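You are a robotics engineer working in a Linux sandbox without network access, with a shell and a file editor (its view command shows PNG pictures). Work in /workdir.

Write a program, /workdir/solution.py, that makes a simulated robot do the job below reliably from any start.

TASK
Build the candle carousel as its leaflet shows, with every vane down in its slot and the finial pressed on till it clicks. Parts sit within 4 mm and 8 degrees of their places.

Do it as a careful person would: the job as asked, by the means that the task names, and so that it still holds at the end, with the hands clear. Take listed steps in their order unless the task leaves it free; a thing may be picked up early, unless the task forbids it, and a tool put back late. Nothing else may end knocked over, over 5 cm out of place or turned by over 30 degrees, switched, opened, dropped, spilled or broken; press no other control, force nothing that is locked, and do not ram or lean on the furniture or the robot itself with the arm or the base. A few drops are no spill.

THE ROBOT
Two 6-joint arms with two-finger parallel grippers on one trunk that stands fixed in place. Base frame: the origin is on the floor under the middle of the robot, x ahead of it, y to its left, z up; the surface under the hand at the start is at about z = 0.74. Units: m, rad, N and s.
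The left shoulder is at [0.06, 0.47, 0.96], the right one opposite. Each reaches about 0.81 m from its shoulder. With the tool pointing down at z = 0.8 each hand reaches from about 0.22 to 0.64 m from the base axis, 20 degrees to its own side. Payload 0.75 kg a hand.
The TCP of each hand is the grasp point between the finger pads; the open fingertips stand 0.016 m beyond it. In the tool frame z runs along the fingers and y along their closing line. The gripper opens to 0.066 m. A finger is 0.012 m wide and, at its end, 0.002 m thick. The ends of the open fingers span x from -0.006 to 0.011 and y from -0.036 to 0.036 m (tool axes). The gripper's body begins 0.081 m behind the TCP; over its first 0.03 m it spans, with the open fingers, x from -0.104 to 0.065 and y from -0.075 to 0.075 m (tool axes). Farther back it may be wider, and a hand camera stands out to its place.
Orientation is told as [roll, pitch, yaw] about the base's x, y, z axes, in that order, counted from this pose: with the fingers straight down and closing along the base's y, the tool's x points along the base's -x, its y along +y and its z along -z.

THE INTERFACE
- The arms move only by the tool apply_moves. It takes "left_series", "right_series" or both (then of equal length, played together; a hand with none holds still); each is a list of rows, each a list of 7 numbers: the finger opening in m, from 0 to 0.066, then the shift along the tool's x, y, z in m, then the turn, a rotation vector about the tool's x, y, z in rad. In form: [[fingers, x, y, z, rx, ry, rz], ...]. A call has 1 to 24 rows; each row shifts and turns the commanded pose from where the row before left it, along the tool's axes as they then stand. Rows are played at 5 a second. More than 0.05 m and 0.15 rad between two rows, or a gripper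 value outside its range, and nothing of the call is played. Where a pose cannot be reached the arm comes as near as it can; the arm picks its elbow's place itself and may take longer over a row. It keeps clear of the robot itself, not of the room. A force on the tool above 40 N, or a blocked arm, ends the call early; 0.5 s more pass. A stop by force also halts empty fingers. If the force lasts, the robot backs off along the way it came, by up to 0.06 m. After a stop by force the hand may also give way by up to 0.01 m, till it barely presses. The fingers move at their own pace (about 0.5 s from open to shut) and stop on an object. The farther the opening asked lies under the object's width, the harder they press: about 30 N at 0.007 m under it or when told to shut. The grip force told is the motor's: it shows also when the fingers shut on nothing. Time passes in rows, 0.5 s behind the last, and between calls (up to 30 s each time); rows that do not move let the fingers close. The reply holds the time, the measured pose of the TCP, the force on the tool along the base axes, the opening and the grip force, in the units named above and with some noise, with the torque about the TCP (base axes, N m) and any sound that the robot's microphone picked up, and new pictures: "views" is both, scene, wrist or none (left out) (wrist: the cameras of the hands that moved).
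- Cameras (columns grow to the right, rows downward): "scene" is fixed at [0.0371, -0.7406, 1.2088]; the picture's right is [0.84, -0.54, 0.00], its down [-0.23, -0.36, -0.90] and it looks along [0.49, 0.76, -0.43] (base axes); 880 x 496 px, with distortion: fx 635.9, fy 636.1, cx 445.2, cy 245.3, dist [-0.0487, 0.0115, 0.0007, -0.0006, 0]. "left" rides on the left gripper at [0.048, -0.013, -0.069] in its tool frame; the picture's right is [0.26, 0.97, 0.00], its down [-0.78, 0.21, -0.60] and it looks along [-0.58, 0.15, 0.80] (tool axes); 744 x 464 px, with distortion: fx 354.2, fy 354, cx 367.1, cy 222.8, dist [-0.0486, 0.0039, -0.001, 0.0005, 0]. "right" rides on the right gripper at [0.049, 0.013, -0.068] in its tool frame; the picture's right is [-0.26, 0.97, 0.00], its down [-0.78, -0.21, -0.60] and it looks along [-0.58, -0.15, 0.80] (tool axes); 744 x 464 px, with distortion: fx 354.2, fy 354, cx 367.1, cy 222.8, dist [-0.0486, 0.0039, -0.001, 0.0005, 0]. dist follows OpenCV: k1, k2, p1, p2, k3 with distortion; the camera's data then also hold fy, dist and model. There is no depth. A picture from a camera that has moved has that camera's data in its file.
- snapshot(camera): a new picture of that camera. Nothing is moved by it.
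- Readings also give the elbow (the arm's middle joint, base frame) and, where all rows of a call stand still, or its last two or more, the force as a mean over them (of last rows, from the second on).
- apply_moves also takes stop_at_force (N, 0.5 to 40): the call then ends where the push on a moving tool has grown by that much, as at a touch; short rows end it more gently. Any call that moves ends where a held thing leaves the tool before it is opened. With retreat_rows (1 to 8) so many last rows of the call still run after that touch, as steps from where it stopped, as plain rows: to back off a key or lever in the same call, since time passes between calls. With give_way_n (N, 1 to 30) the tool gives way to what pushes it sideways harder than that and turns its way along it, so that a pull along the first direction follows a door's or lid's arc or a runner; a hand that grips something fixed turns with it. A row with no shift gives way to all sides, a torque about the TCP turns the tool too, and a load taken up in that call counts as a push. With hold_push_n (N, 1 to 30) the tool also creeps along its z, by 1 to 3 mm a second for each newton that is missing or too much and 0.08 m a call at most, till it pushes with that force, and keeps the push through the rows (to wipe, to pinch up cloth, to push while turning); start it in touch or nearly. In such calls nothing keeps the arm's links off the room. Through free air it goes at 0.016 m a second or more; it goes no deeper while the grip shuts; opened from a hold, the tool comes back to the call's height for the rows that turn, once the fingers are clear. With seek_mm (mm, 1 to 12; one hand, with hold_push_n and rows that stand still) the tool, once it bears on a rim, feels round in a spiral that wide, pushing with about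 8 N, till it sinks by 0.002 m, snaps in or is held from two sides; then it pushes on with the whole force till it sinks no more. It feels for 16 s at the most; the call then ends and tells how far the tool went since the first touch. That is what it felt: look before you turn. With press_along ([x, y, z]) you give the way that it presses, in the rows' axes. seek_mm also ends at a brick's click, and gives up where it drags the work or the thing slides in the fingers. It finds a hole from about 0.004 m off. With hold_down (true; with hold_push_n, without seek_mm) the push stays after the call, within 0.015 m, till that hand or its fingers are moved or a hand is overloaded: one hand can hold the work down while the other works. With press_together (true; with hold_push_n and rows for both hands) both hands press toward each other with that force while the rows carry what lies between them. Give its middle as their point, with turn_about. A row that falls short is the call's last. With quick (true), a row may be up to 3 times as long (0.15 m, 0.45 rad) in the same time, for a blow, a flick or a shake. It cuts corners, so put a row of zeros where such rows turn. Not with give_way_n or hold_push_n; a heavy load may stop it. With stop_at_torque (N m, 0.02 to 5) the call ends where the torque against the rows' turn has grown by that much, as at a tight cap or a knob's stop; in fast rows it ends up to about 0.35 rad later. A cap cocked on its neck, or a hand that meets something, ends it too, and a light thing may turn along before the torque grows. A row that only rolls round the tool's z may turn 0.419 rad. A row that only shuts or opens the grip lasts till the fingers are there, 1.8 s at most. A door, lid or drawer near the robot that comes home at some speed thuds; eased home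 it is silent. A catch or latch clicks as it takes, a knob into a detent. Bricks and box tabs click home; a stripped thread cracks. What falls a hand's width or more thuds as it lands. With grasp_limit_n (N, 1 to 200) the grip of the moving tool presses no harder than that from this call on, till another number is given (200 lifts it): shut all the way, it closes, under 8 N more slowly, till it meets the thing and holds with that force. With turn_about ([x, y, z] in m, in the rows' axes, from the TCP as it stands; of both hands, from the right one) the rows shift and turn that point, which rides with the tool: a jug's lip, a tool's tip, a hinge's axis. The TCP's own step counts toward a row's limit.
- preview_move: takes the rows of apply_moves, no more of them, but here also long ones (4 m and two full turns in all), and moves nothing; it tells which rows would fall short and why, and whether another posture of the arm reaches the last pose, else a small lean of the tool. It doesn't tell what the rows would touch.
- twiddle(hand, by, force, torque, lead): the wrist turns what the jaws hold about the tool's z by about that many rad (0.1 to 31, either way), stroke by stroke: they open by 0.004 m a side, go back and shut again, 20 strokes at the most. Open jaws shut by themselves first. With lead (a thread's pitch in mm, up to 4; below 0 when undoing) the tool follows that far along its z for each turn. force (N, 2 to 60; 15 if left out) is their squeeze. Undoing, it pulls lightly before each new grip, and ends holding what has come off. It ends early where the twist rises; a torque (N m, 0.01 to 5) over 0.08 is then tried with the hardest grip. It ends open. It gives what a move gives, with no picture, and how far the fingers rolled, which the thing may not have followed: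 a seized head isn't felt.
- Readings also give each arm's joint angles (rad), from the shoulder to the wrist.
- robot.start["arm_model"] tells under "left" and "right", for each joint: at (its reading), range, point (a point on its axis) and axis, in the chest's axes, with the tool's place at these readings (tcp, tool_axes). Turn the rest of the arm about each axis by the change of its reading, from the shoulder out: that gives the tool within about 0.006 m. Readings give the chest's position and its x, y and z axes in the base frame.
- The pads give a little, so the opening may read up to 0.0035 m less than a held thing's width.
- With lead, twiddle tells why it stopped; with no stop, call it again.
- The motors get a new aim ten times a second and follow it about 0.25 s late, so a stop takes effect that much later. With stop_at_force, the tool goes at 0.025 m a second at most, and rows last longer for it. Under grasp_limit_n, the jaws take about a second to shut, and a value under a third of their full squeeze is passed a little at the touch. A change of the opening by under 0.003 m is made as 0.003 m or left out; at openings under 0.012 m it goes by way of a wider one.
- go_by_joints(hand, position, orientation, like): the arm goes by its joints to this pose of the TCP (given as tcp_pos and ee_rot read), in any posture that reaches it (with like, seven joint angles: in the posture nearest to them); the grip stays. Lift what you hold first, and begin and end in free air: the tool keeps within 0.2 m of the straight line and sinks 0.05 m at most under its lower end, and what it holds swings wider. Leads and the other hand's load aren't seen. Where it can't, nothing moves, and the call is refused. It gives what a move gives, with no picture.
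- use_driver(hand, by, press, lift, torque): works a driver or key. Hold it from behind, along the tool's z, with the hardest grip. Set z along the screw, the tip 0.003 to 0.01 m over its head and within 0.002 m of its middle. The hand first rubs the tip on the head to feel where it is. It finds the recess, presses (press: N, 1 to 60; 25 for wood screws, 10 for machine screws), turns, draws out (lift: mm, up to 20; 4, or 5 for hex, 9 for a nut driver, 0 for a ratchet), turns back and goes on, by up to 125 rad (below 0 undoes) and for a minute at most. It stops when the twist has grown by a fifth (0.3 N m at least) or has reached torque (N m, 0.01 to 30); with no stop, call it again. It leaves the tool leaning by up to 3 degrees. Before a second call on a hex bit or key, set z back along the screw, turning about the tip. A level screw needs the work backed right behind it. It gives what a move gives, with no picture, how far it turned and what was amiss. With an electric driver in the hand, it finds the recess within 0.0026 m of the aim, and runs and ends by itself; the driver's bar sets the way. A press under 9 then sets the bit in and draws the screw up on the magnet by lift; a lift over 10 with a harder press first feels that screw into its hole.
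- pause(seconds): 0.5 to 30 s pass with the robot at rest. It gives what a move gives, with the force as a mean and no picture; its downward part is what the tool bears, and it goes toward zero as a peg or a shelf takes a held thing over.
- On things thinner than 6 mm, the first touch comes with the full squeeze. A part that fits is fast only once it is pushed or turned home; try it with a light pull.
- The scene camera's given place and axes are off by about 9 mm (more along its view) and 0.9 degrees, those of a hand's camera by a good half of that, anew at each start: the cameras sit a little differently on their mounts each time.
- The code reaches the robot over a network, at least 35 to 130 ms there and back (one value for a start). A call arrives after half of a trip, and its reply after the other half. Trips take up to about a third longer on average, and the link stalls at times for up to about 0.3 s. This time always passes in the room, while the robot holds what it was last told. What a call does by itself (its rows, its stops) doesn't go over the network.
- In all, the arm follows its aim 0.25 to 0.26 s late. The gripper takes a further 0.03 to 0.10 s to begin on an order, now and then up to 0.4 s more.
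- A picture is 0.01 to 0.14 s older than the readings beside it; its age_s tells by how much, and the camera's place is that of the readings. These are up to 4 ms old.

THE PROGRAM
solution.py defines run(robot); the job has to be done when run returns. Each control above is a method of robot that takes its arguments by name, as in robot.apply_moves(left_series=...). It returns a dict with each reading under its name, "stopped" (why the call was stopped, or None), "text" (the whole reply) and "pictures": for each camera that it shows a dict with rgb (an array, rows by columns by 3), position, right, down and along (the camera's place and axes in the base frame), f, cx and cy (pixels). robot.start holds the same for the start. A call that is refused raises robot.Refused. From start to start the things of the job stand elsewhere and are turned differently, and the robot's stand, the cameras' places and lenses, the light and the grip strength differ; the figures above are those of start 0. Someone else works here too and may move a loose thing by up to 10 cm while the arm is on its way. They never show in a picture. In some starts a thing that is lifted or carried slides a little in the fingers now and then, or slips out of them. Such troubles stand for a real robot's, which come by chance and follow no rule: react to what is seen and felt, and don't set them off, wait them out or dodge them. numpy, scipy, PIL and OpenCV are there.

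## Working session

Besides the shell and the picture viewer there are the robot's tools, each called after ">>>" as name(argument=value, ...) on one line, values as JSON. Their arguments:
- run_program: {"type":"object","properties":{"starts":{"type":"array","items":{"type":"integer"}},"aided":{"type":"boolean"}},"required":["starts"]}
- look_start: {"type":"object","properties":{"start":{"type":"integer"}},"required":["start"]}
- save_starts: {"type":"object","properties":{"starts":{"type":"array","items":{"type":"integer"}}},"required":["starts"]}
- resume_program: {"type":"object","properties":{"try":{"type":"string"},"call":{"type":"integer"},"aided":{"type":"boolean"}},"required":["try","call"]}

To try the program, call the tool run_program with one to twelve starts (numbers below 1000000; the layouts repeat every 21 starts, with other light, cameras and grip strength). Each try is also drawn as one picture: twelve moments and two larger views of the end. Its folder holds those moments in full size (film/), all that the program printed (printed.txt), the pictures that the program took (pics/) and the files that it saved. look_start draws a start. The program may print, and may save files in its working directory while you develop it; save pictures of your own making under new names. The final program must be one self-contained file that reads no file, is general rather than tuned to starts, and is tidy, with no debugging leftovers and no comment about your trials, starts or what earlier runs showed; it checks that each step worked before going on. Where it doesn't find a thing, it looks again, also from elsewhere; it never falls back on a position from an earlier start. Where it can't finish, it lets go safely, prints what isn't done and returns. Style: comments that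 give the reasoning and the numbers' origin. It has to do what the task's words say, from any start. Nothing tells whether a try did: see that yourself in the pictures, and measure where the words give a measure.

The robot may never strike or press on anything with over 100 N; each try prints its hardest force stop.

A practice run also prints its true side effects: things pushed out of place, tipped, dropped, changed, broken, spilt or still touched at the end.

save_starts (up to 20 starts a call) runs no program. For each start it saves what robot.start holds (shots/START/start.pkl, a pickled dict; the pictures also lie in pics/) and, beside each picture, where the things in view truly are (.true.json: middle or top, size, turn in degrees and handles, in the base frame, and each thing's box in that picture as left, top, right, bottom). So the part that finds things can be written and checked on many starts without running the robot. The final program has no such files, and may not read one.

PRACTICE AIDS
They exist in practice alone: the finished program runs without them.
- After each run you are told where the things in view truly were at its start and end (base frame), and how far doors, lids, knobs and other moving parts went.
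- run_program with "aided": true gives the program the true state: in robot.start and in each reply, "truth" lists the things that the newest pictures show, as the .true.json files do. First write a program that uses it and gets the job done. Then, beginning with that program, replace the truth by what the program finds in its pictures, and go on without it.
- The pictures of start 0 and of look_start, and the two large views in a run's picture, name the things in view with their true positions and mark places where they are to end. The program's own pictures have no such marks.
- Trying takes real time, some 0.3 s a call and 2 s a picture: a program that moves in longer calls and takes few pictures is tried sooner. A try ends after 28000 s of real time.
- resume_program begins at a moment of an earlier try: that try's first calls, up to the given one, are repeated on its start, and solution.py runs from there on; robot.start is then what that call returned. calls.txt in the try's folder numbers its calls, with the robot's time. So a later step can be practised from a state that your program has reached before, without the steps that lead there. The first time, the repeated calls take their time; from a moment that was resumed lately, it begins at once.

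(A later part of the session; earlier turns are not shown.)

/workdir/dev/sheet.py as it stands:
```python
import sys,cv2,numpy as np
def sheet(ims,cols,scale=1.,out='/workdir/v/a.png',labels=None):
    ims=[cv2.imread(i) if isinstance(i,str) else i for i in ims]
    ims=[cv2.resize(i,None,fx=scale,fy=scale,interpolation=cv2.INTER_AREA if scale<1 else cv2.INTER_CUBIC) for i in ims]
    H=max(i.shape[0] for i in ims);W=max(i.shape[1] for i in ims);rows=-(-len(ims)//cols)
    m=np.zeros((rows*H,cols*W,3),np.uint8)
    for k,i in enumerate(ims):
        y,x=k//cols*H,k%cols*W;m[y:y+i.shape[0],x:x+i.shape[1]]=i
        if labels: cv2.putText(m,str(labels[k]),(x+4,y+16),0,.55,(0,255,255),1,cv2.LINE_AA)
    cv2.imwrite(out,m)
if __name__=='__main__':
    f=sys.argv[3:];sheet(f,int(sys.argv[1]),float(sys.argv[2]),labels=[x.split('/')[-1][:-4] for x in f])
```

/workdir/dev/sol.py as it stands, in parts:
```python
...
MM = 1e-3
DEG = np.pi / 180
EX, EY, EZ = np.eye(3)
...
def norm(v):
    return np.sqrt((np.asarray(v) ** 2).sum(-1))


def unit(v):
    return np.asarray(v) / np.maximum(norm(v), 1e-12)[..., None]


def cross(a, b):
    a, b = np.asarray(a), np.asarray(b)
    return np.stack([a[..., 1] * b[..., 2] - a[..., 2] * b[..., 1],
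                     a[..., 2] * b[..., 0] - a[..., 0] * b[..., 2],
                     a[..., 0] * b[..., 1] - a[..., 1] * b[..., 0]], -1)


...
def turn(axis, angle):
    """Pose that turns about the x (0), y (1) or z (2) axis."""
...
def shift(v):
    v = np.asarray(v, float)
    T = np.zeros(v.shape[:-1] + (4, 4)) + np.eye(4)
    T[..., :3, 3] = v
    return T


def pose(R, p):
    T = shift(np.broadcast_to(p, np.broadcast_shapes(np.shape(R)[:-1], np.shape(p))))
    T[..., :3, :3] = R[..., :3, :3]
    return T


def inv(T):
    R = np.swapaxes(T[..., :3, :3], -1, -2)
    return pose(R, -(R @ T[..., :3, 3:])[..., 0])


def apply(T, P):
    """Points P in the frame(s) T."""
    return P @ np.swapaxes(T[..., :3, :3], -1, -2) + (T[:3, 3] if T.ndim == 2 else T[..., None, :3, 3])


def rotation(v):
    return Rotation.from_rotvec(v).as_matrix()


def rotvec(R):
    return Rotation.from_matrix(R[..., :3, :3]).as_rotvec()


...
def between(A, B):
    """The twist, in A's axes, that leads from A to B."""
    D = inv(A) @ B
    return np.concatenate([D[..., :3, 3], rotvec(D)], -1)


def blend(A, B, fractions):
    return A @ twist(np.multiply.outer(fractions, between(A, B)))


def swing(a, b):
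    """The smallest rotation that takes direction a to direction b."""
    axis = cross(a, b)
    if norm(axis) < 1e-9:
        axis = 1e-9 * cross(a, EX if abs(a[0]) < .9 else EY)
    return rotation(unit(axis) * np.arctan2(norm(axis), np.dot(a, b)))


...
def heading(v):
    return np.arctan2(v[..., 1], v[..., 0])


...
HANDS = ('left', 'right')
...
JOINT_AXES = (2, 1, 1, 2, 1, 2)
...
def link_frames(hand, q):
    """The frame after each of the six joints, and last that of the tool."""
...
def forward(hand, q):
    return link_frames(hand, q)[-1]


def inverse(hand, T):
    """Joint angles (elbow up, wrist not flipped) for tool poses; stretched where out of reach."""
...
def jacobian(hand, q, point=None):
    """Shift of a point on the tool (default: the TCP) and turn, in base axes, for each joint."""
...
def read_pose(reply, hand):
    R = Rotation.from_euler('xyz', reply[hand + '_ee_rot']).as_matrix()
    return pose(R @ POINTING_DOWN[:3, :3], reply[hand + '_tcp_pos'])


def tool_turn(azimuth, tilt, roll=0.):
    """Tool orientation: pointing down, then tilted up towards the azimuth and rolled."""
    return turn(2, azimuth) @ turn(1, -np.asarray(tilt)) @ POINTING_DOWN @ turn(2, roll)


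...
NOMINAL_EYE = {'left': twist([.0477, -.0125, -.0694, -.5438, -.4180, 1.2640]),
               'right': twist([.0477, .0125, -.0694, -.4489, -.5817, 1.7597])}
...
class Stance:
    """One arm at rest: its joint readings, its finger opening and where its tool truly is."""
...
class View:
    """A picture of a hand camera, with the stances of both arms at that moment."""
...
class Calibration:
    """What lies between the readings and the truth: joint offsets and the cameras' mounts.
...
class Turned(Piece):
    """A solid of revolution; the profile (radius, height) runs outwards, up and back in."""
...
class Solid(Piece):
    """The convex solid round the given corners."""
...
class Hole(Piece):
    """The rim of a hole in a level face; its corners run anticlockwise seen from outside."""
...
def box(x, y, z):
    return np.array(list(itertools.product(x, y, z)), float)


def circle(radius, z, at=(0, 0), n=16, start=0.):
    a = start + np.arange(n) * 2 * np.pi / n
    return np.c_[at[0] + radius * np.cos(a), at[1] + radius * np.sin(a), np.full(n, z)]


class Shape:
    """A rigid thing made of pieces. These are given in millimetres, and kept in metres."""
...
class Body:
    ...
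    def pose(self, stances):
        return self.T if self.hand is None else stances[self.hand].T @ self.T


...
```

```bash
cd /workdir; cat > src/35_parts.py <<'EOF'
# ---------------------------------------------------------------------------------------------
# The kit and the gripper, in millimetres as measured in calibrated pictures. A part's z axis
# points up when it is mounted, and its origin is the middle of the face that it rests on then.
# ---------------------------------------------------------------------------------------------

def peg(radius, foot, top, at=(0, 0, 0), colour=CREAM):
    return Turned(colour, [(0, foot), (radius, foot), (radius, top - 2.1), (radius - 1.35, top), (0, top)], at, 1.2)


def slot_rim(T):
    return apply(T, np.array([[-4.9, -2.3, 0], [4.9, -2.3, 0], [4.9, 2.3, 0], [-4.9, 2.3, 0]]))


POST_PLACES = circle(82, 16, n=2, start=90 * DEG)
CUP_PLACES = circle(84, 18, n=4, start=45 * DEG)
TREE_PLACES = circle(36, 5, n=3)
SLOT_PLACES = turn(2, np.arange(6) * 60 * DEG) @ shift([17, 0, 22])

BASE = Shape(
    Turned(WALNUT, [(0, 0), (105.9, 0), (105.9, 12), (101.9, 16), (0, 16)], step=2),
    Turned(BRASS, [(0, 16), (8, 16), (8, 19), (0, 19)]), peg(2.8, 19, 42, colour=STEEL),
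    *[peg(4.05, 16, 32, (x, y, 0)) for x, y, _ in POST_PLACES],
    *[Turned(BRASS, [(0, 16), (15, 16), (15, 18), (9.6, 18), (9.6, 30), (6.7, 30), (6.7, 18)], (x, y, 0))
      for x, y, _ in CUP_PLACES])
PLATTER = Shape(
    Turned(WHITE, [(3, 5), (3, 0), (54, 0), (54, 5), (0, 5)]),
    Turned(ORANGE, [(0, 5), (9, 5), (9, 33.3), (4, 39.4), (0, 39.4)]),
    Turned(STEEL, [(0, 39.4), (3, 39.4), (3, 162), (1, 165), (0, 165)]),
    *[peg(2.95, 5, 15.2, (x, y, 0)) for x, y, _ in TREE_PLACES])
TREE = Shape(
    Turned(ORANGE, [(3.2, 8), (3.2, 0), (8.4, 0), (8.4, 12), (0, 12)]),
    Turned(GREEN, [(0, 12), (13, 12), (13, 20.8), (7.5, 27.9), (10.4, 27.9), (5, 39.9), (7.4, 39.9), (.6, 56), (0, 56)]))
POST = Shape(Turned(ORANGE, [
    (4.3, 10), (4.3, 0), (12, 0), (12, 17), (7, 23.7), (9.4, 33.3), (7.5, 49.6), (7.5, 99.8), (9.5, 110), (7, 117),
    (10, 121), (10, 125), (3.9, 125), (3.9, 137.1), (1.9, 140), (0, 140)]))
BEAM = Shape(
    Solid(WALNUT, box((-11, 11), (-95, 95), (0, 10))),
    *[Hole(WALNUT, circle(4.6, 10, (0, y))) for y in (-82, 0, 82)],
    *[Hole(WALNUT, circle(4.6, 0, (0, y))[::-1], -EZ) for y in (-82, 0, 82)])
TAPER = Shape(Turned(RED, [(0, 0), (6.4, 0), (6.4, 64), (2, 72), (0, 72)]))
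HUB = Shape(
    Solid(RED, np.vstack([circle(31.2, z, n=6, start=30 * DEG) for z in (0, 22)])), peg(3, 22, 30),
    *[Hole(RED, slot_rim(T)) for T in SLOT_PLACES])
BLADE = shift([0, 0, 11.9]) @ turn(0, 28 * DEG)
BLADE_OUTLINE = np.array([(11.2, 4.9), (71, 18.2), (75.6, 16.8), (85, 5.8), (86.7, 2)])
VANE = Shape(
    Solid(CREAM, box((-4.5, 13.7), (-3.1, 3.1), (0, 17.7))),
    Solid(CREAM, np.vstack([box((-4.65, 4.65), (-2.05, 2.05), (0, -11.5)), box((-3.5, 3.5), (-1, 1), (-13.1,))])),
    Solid(CREAM, apply(BLADE, np.vstack([box((x,), (-w, w), (-1.1, 1.1)) for x, w in BLADE_OUTLINE]))))
FINIAL = Shape(Turned(BRASS, [
    (3.3, 8), (3.3, 0), (7.1, 0), (7.1, 9), (5.2, 20), (9.1, 25.5), (9.1, 34.4), (3.3, 39.4), (.4, 48.2), (0, 48.2)],
    step=1.2))

# One finger when shut. Its inner face leans away from the tip by 0.1 mm for each mm.
FINGER_TIP = box((-2, 8), (0, 1.5), (16,))
FINGER_MIDDLE = box((-19, 16.9), (4.7, 22.1), (-30,))
FINGER_ROOT = np.vstack([box((-28, 30), (6, 29), (-52,)), box((-23, 23), (5, 30), (-74,))])
FINGERS = [Shape(Solid(BLACK, np.vstack([FINGER_TIP, FINGER_MIDDLE]) * [1, side, 1]),
                 Solid(BLACK, np.vstack([FINGER_MIDDLE, FINGER_ROOT]) * [1, side, 1], 3)) for side in (1, -1)]
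# Rail, motor, bracket, its case, wrist; the hand camera comes last, as it doesn't hide its own view.
PALM_BOXES = [((-39, 26), (-77, 77), (-100, -72)), ((-42, 20), (-46, 46), (-138, -100)),
              ((-70, -42), (-24, 24), (-138, -114)), ((-118, -70), (-26, 26), (-139, -92)),
              ((-27, 27), (-27, 27), (-228, -138)), ((26, 66), (-30, 30), (-94, -64))]
PALM = Shape(*[Solid(BLACK, box(*b), 4) for b in PALM_BOXES])


def finger_poses(T, opening):
    return [(finger, T @ shift(side * opening / 2 * EY)) for finger, side in zip(FINGERS, (1, -1))]
EOF
cat > src/60_rig.py <<'EOF'
# ---------------------------------------------------------------------------------------------
# Driving the soft arms
# ---------------------------------------------------------------------------------------------

OPEN = .066


def gravity_levers(hand, q):
    """Roughly the torque (kg m) with which the arm's own weight turns each joint."""
    frames = link_frames(hand, q)
    levers = np.zeros(6)
    for last, mass, place in ((1, .8, (.02, 0, .2)), (2, .8, (0, 0, .15)), (5, 1., (-.02, 0, .09))):
        centre = apply(frames[last], np.array(place))
        for j in range(last + 1):
            levers[j] -= mass * cross(frames[j][:3, JOINT_AXES[j]], centre - frames[j][:3, 3])[2]
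    return levers


class Arm:
    """Book-keeping for one arm. Joint angles are as read; `aim` is what the motors were told.

    Friction holds each joint until its aim is some way ahead of it. That lead is the sag under
    the arm's weight plus or minus the play; what is left over is learnt as the arm moves."""

    SAG = np.array([0, -.011, -.002, -.03, -.06, 0])
    PLAY = np.array([.004, .010, .007, .008, .005, .008])
    PLAY_BY_LOAD = np.array([0, .010, .002, 0, 0, 0])

    def __init__(self, hand, reply):
        self.hand, self.grip = hand, OPEN
        self.aim = inverse(hand, read_pose(reply, hand))
        self.learnt = {1: np.zeros(6), -1: np.zeros(6)}
        self.way = np.zeros(6)
        self.stance = None

    def lead(self, q, way):
        """How far ahead the aim must be to move each joint up (1), down (-1) or hold it (0)."""
        load = gravity_levers(self.hand, q)
        return (self.SAG * load + way * (self.PLAY + self.PLAY_BY_LOAD * abs(load))
                + (1 + way) / 2 * self.learnt[1] + (1 - way) / 2 * self.learnt[-1])

    def rows(self, aims):
        """The rows that lead from the present aim through the given ones."""
        rows = []
        for aim in aims:
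            step = between(forward(self.hand, self.aim), forward(self.hand, aim))
            parts = int(max(norm(step[:3]) / .045, norm(step[3:]) / .135)) + 1
            poses = forward(self.hand, np.linspace(self.aim, aim, parts + 1))
            rows += [[float(self.grip)] + step.tolist() for step in between(poses[:-1], poses[1:])]
            self.aim = np.array(aim)
        return rows


class Stopped(Exception):
    """A move ended early."""


class Rig:
    """Both arms and their cameras, in the calibrated frame."""

    def __init__(self, robot):
        self.robot, self.calibration = robot, Calibration()
        self.arms = {h: Arm(h, robot.start) for h in HANDS}
        self.note(robot.start)

    def note(self, reply):
        self.reply = reply
        for hand, arm in self.arms.items():
            q = inverse(hand, read_pose(reply, hand))
            arm.stance = Stance(hand, q, reply[hand + '_opening'], self.calibration.tool(hand, q))

    @property
    def stances(self):
        return {hand: arm.stance for hand, arm in self.arms.items()}

    def tool(self, hand):
        return self.arms[hand].stance.T

    def joints(self, hand):
        return self.arms[hand].stance.q + self.calibration.offsets[hand]

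    def play(self, rows, **options):
        """Play rows for one hand or both; raises Stopped if they didn't run to their end."""
        count = max(map(len, rows.values()))
        rows = {h: r + [[float(self.arms[h].grip)] + [0.] * 6] * (count - len(r)) for h, r in rows.items()}
        for k in range(0, count, 24):
            self.note(self.robot.apply_moves(**{h + '_series': r[k:k + 24] for h, r in rows.items()}, **options))
            if self.reply['stopped'] or 'out of reach' in self.reply['text']:
                # The robot then goes on from where it has got to.
                for hand in rows:
                    self.arms[hand].aim, self.arms[hand].way = self.arms[hand].stance.q, np.zeros(6)
                raise Stopped(self.reply['stopped'] or 'a pose was out of reach')

    def aims(self, hand, path):
        """Aims that make the joints run along a path of true joint angles."""
        arm = self.arms[hand]
        path = np.vstack([arm.stance.q, path - self.calibration.offsets[hand]])
        aims, turned_at = [], path[0].copy()
        for k in range(1, len(path)):
            # A joint is driven once it has a noticeable way to go, here or in the next row.
            ahead = path[min(k + 1, len(path) - 1)] - turned_at
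            driven = abs(ahead) > .0008
            arm.way = np.where(driven, np.sign(ahead), arm.way)
            turned_at = np.where(driven, path[k], turned_at)
            aims.append(path[k] + arm.lead(path[k], arm.way))
        return aims

    def follow(self, paths, **options):
        self.play({h: self.arms[h].rows(self.aims(h, path)) for h, path in paths.items()}, **options)

    def hold(self, hand):
        """Take the lead off the joints, or they would creep on."""
        arm = self.arms[hand]
        arm.way = np.zeros(6)
        self.play({hand: arm.rows([arm.stance.q + arm.lead(arm.stance.q, arm.way)])})

    def straight(self, hand, goal, step, start=None):
        """Joint angles along the straight line of the tool, in steps that shorten at its end."""
        start = self.tool(hand) if start is None else start
        way = between(start, goal)
        count = max(norm(way[:3]), .15 * norm(way[3:])) / step
        fractions = np.linspace(0, 1, int(1.5 * count) + 3)[1:]
        return inverse(hand, blend(start, goal, np.sin(fractions * np.pi / 2)))

    def settle(self, hand, goal, point=np.zeros(3), within=.3 * MM, tries=5, height=1.):
        """Correct the last millimetres till a point on the tool is at its place.

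        Each correction drives only those joints that gain more than their own scatter costs.
        Errors of height count by the factor `height`. Gives the error that is left."""
        arm = self.arms[hand]
        scale = np.array([1, 1, height, .03, .03, .03])
        for attempt in range(tries + 1):
            T, q = self.tool(hand), arm.stance.q
            error = scale * np.r_[apply(goal, point) - apply(T, point), rotvec(goal @ inv(T))]
            if norm(error) < within or attempt == tries:
                break
            J = scale[:, None] * jacobian(hand, self.joints(hand), apply(T, point))
            best = (np.inf,)
            for chosen in map(np.array, itertools.product((0, 1), repeat=6)):
                Jc = J * chosen
                step = np.linalg.solve(Jc.T @ Jc + 4e-5 * np.eye(6), Jc.T @ error)
                scatter = np.where(np.sign(step) == arm.way, .0003, .0007) + .2 * abs(step)
                cost = norm(error - J @ step) ** 2 + ((scatter * norm(Jc.T)) ** 2).sum()
                if chosen.any() and cost < best[0]:
                    best = cost, step
            step, before = best[1], arm.way
            arm.way = np.sign(step)
            lead = np.where((arm.way == before) & (before != 0), arm.aim - q, arm.lead(q, arm.way))
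            self.play({hand: arm.rows([q + lead + part * step for part in (.5, 1)])})
            for way in (1, -1):
                short = q + step - arm.stance.q
                arm.learnt[way] += (arm.way == way) * .3 * np.clip(arm.aim - arm.stance.q - arm.lead(q, arm.way), -.004, .004)
        return norm(error)

    def fingers(self, hand, opening):
        arm = self.arms[hand]
        arm.grip = float(np.clip(opening, 0, OPEN))
        self.play({hand: arm.rows([arm.aim] * 2)})
        return arm.stance.opening

    def look(self, *hands):
        self.note(self.robot.pause(seconds=.5))
        return [View(self.robot.snapshot(camera=h)['pictures'][h], h, self.stances, self.calibration.eyes)
                for h in hands]
EOF
cat > dev/devrig.py <<'EOF'
from tools import *
import time
class Rec:
    """robot proxy that keeps a light log"""
    def __init__(s,robot): s._r=robot;s.start=robot.start;s.Refused=robot.Refused;s.log=[];s.n=0
    def __getattr__(s,k):
        def f(**kw):
            r=getattr(s._r,k)(**kw);s.n+=1;s.log.append((k,kw,{a:b for a,b in r.items() if a!='pictures' and a not in r.get('pictures',{})}));return r
        return f
def truth_of(r):
    tr=r.get('truth');return tr['things'] if isinstance(tr,dict) else tr
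def jpath(a,b,h,step=.03):
    n=int(max(abs(b-a).sum()/(4*step),norm(forward(h,a)[:3,3]-forward(h,b)[:3,3])/step)*1.4)+3
    return a+(b-a)*(.5-.5*np.cos(np.linspace(0,np.pi,n+1)[1:,None]))
EOF
cat > /tmp/s.py <<'EOF'
from tools import *
# survey poses: choose tool poses for wished camera places / targets
W=[((.30,.30,1.10),(.36,.30),None),((.50,.40,1.07),(.50,.30),None),((.52,.16,1.08),(.60,.20),None),((.30,.10,1.06),(.58,.05),None),((.36,.48,1.06),(.52,.22),None),((.44,.13,1.07),(.30,.08),None),((.27,.25,1.05),(.62,.35),None),((.55,.28,1.08),(.42,.10),None)]
h='left';Q=[]
for c,t,_ in W:
    c=np.array(c);d=unit(np.r_[t,.75]-c);ray=NOMINAL_EYE[h][:3,:3]@unit([0,-.2,1])
    R=pose(rotation(d*np.arange(0,6.28,.1)[:,None])@swing(ray,d),c);T=R@shift(-NOMINAL_EYE[h][:3,3]);q=inverse(h,T)
    low=apply(T,np.vstack([PALM.corners,[[0,.035,.016],[0,-.035,.016]]]))
    ok=(q[:,2]>.5)&(q[:,4]>.4)&(q[:,4]<2)&(abs(q[:,3])<2)&(abs(q[:,5])<2.9)&(low[...,2].min(1)>.965)&(low[...,1].min(1)>.03)&(low[...,0].max(1)<.62)
    print(c,ok.sum(),(q[ok][::max(1,ok.sum()//5)]).round(2).tolist())
EOF
./py /tmp/s.py
```

```text
[0.3 0.3 1.1] 60 [[-0.63, 0.08, 1.64, 0.07, 1.73, 0.17], [-0.92, -0.05, 1.85, 0.46, 1.55, 1.01], [-0.98, -0.4, 2.25, 0.62, 1.09, 2.0], [-0.35, -0.46, 2.25, -0.37, 0.98, -1.72], [-0.35, -0.1, 1.86, -0.3, 1.49, -0.65]]
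[0.5  0.4  1.07] 38 [[-0.23, 0.58, 0.96, -0.01, 1.87, 0.99], [-0.3, 0.35, 1.32, 0.14, 1.5, 1.56], [-0.29, 0.12, 1.67, 0.13, 1.08, 2.19], [-0.07, 0.0, 1.92, -0.45, 0.79, -2.6], [0.09, 0.13, 1.82, -0.76, 1.06, -1.62], [0.12, 0.35, 1.53, -0.75, 1.43, -1.01]]
[0.52 0.16 1.08] 23 [[-0.81, 0.68, 0.92, 0.7, 1.48, 1.78], [-0.8, 0.51, 1.21, 0.7, 1.21, 2.07], [-0.75, 0.39, 1.39, 0.62, 0.98, 2.47], [-0.6, 0.32, 1.46, 0.2, 0.8, -2.78], [-0.53, 0.36, 1.36, -0.06, 0.92, -2.17], [-0.47, 0.47, 1.16, -0.2, 1.16, -1.71]]
[0.3  0.1  1.06] 10 [[-0.9, 0.01, 1.93, 0.08, 0.47, -1.65], [-0.89, 0.04, 1.85, 0.03, 0.61, -1.41], [-0.89, 0.08, 1.76, 0.03, 0.74, -1.23], [-0.9, 0.13, 1.66, 0.05, 0.87, -1.07], [-0.92, 0.18, 1.57, 0.09, 1.0, -0.93]]
[0.36 0.48 1.06] 31 [[0.3, 0.11, 1.84, -0.74, 1.56, 0.5], [0.18, 0.03, 1.81, -0.53, 1.47, 0.88], [0.06, -0.11, 1.9, -0.36, 1.28, 1.26], [-0.03, -0.28, 2.09, -0.24, 1.0, 1.67], [-0.04, -0.44, 2.31, -0.3, 0.68, 2.26], [0.17, -0.5, 2.55, -1.17, 0.57, -2.35]]
[0.44 0.13 1.07] 21 [[-0.82, 0.48, 1.09, 0.01, 1.59, 2.2], [-0.78, 0.35, 1.3, -0.08, 1.36, 2.62], [-0.62, 0.28, 1.49, -0.46, 1.2, -2.64], [-0.54, 0.34, 1.45, -0.62, 1.3, -2.15], [-0.5, 0.45, 1.33, -0.72, 1.47, -1.73], [-0.48, 0.6, 1.13, -0.76, 1.69, -1.4]]
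[0.27 0.25 1.05] 24 [[-0.81, -0.45, 2.4, 0.64, 0.59, -2.2], [-0.78, -0.37, 2.25, 0.43, 0.77, -1.62], [-0.8, -0.26, 2.1, 0.4, 0.99, -1.25], [-0.85, -0.14, 1.97, 0.45, 1.18, -0.95], [-0.92, -0.03, 1.88, 0.53, 1.35, -0.68], [-0.99, 0.06, 1.83, 0.64, 1.47, -0.42]]
[0.55 0.28 1.08] 20 [[-0.43, 0.71, 0.63, -0.15, 1.89, 1.86], [-0.41, 0.5, 1.01, -0.18, 1.57, 2.26], [-0.36, 0.37, 1.25, -0.29, 1.33, 2.71], [-0.22, 0.32, 1.45, -0.69, 1.21, -2.53], [-0.15, 0.4, 1.41, -0.84, 1.32, -2.05]]
```

```bash
cd /workdir; cat > dev/survey.py <<'EOF'
from devrig import *
PO=dict(A=[-0.92,-0.05,1.85,0.46,1.55,1.01],B=[0.3,0.11,1.84,-0.74,1.56,0.5],C=[-0.29,0.12,1.67,0.13,1.08,2.19],D=[-0.8,0.51,1.21,0.7,1.21,2.07],E=[-0.78,0.35,1.3,-0.08,1.36,2.62],
 F=[-0.41,0.5,1.01,-0.18,1.57,2.26],G=[-0.9,0.13,1.66,0.05,0.87,-1.07],H=[-0.81,-0.45,2.4,0.64,0.59,-2.2],I=[0.09,0.13,1.82,-0.76,1.06,-1.62],Z=[0.,-.35,1.75,0,1.3,0])
ORDER={'left':'ABCFDEIHGZ','right':'AGDHICEFBZ'};MIR={'left':np.ones(6),'right':np.array([-1,1,1,-1,1,-1])}
def both(a,b):
    P={h:jpath(a[h],b[h],h,.04) for h in HANDS};n=max(map(len,P.values()))
    return {h:a[h]+(b[h]-a[h])*(.5-.5*np.cos(np.linspace(0,np.pi,n+1)[1:,None])) for h in HANDS}
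def survey(rig):
    V=[View(rig.robot.start['pictures'][h],h,rig.stances,rig.calibration.eyes) for h in HANDS]
    for k in range(10):
        rig.follow(both({h:rig.joints(h) for h in HANDS},{h:MIR[h]*PO[ORDER[h][k]] for h in HANDS}))
        if k<9: V+=rig.look(*HANDS)
    return V
if __name__=='__main__':
    a={'left':np.array([-.9,.278,1.433,0,1.445,-.9]),'right':np.array([.749,.295,1.408,0,1.45,.745])}
    G=np.vstack([PALM.skin[::5,:3],[[0,.035,.016],[0,-.035,.016]]])
    for k in range(10):
        b={h:MIR[h]*PO[ORDER[h][k]] for h in HANDS};P=both(a,b);X={h:apply(forward(h,P[h]),G) for h in HANDS};a=b
        print(k,len(P['left']),[X[h][...,2].min().round(3) for h in HANDS],[X[h][...,0].max().round(3) for h in HANDS],round(min(cKDTree(l).query(r)[0].min() for l,r in zip(X['left'],X['right'])),3))
    print(forward('left',np.array(PO['Z']))[:3,3])
EOF
./py dev/survey.py; cat > solution.py <<'EOF'
import os;os.environ['OMP_NUM_THREADS']=os.environ['OPENBLAS_NUM_THREADS']='1'
import sys;sys.path.insert(0,'/workdir/dev')
from survey import *
import resource
def run(robot):
    R=Rec(robot);rig=Rig(R);t0=time.time();V=survey(rig);t1=time.time()
    pickle.dump((rig.calibration,V,truth_of(robot.start)),open('survey.pkl','wb'))
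    rng=np.random.default_rng(int(abs(robot.start['left_tcp_pos'][0])*1e4));out=[]
    for h,s in (('left',1),('right',-1)):
        for k in range(4):
            while True:
                p=np.array([rng.uniform(.35,.55),s*rng.uniform(-.05,.2),rng.uniform(1.0,1.03)])
                T=shift(p)@tool_turn(heading(p-SHOULDER[h])+rng.uniform(-.7,.7),rng.uniform(.2,.8),0);U=shift([0,0,.04])@T;q=inverse(h,U)
                if q[2]>.55 and q[4]>.3 and inverse(h,T)[4]>.3:break
            rig.follow({h:jpath(rig.joints(h),q,h)});n=R.n
            A=shift([0,0,.012])@T;rig.follow({h:rig.straight(h,A,.008)});e0=between(A,rig.tool(h));rig.settle(h,A,within=.6*MM,tries=2);rig.hold(h);S=rig.tool(h)
            rig.note(R.pause(seconds=3));dr=norm(between(S,rig.tool(h))[:3])
            A=shift([.001,-.001,.004])@T;rig.follow({h:rig.straight(h,A,.003)});e1=(rig.tool(h)-A)[:3,3];n=R.n
            rig.settle(h,A,height=.3);e2=(rig.tool(h)-A)[:3,3];n=R.n-n;A=shift([0,0,-.005])@A
            rig.follow({h:rig.straight(h,A,.002)});e3=(rig.tool(h)-A)[:3,3];A=shift([0,0,-.01])@A
            rig.follow({h:rig.straight(h,A,.003)});e4=(rig.tool(h)-A)[:3,3]
            out.append(np.r_[e0[:3],dr,e1,n*MM,e2,e3,e4]*1e3)
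        rig.follow({h:jpath(rig.joints(h),MIR[h]*PO['Z'],h)})
    pickle.dump((R.log,np.array(out),{h:rig.arms[h].learnt for h in HANDS}),open('servo.pkl','wb'))
    print('wall',round(t1-t0),round(time.time()-t1),'MB',resource.getrusage(0).ru_maxrss//1024)
EOF
```

```text
0 31 [np.float64(0.974), np.float64(0.974)] [np.float64(0.449), np.float64(0.501)] 0.146
1 34 [np.float64(0.95), np.float64(0.975)] [np.float64(0.529), np.float64(0.448)] 0.252
2 47 [np.float64(0.95), np.float64(0.963)] [np.float64(0.535), np.float64(0.54)] 0.321
3 65 [np.float64(0.974), np.float64(0.966)] [np.float64(0.583), np.float64(0.54)] 0.307
4 42 [np.float64(0.971), np.float64(0.942)] [np.float64(0.583), np.float64(0.546)] 0.411
5 49 [np.float64(0.967), np.float64(0.945)] [np.float64(0.54), np.float64(0.577)] 0.31
6 62 [np.float64(0.954), np.float64(0.974)] [np.float64(0.586), np.float64(0.537)] 0.322
7 42 [np.float64(0.942), np.float64(0.98)] [np.float64(0.545), np.float64(0.583)] 0.391
8 40 [np.float64(0.966), np.float64(0.966)] [np.float64(0.447), np.float64(0.585)] 0.434
9 29 [np.float64(0.981), np.float64(0.967)] [np.float64(0.503), np.float64(0.528)] 0.46
[0.39 0.47 1.13]
```

```bash
cd /workdir; sed -i "s/^ORDER=/PO={k:np.array(v)-[0,.04,0,0,0,0] for k,v in PO.items()}\nORDER=/" dev/survey.py
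```

```text
(no output)
```

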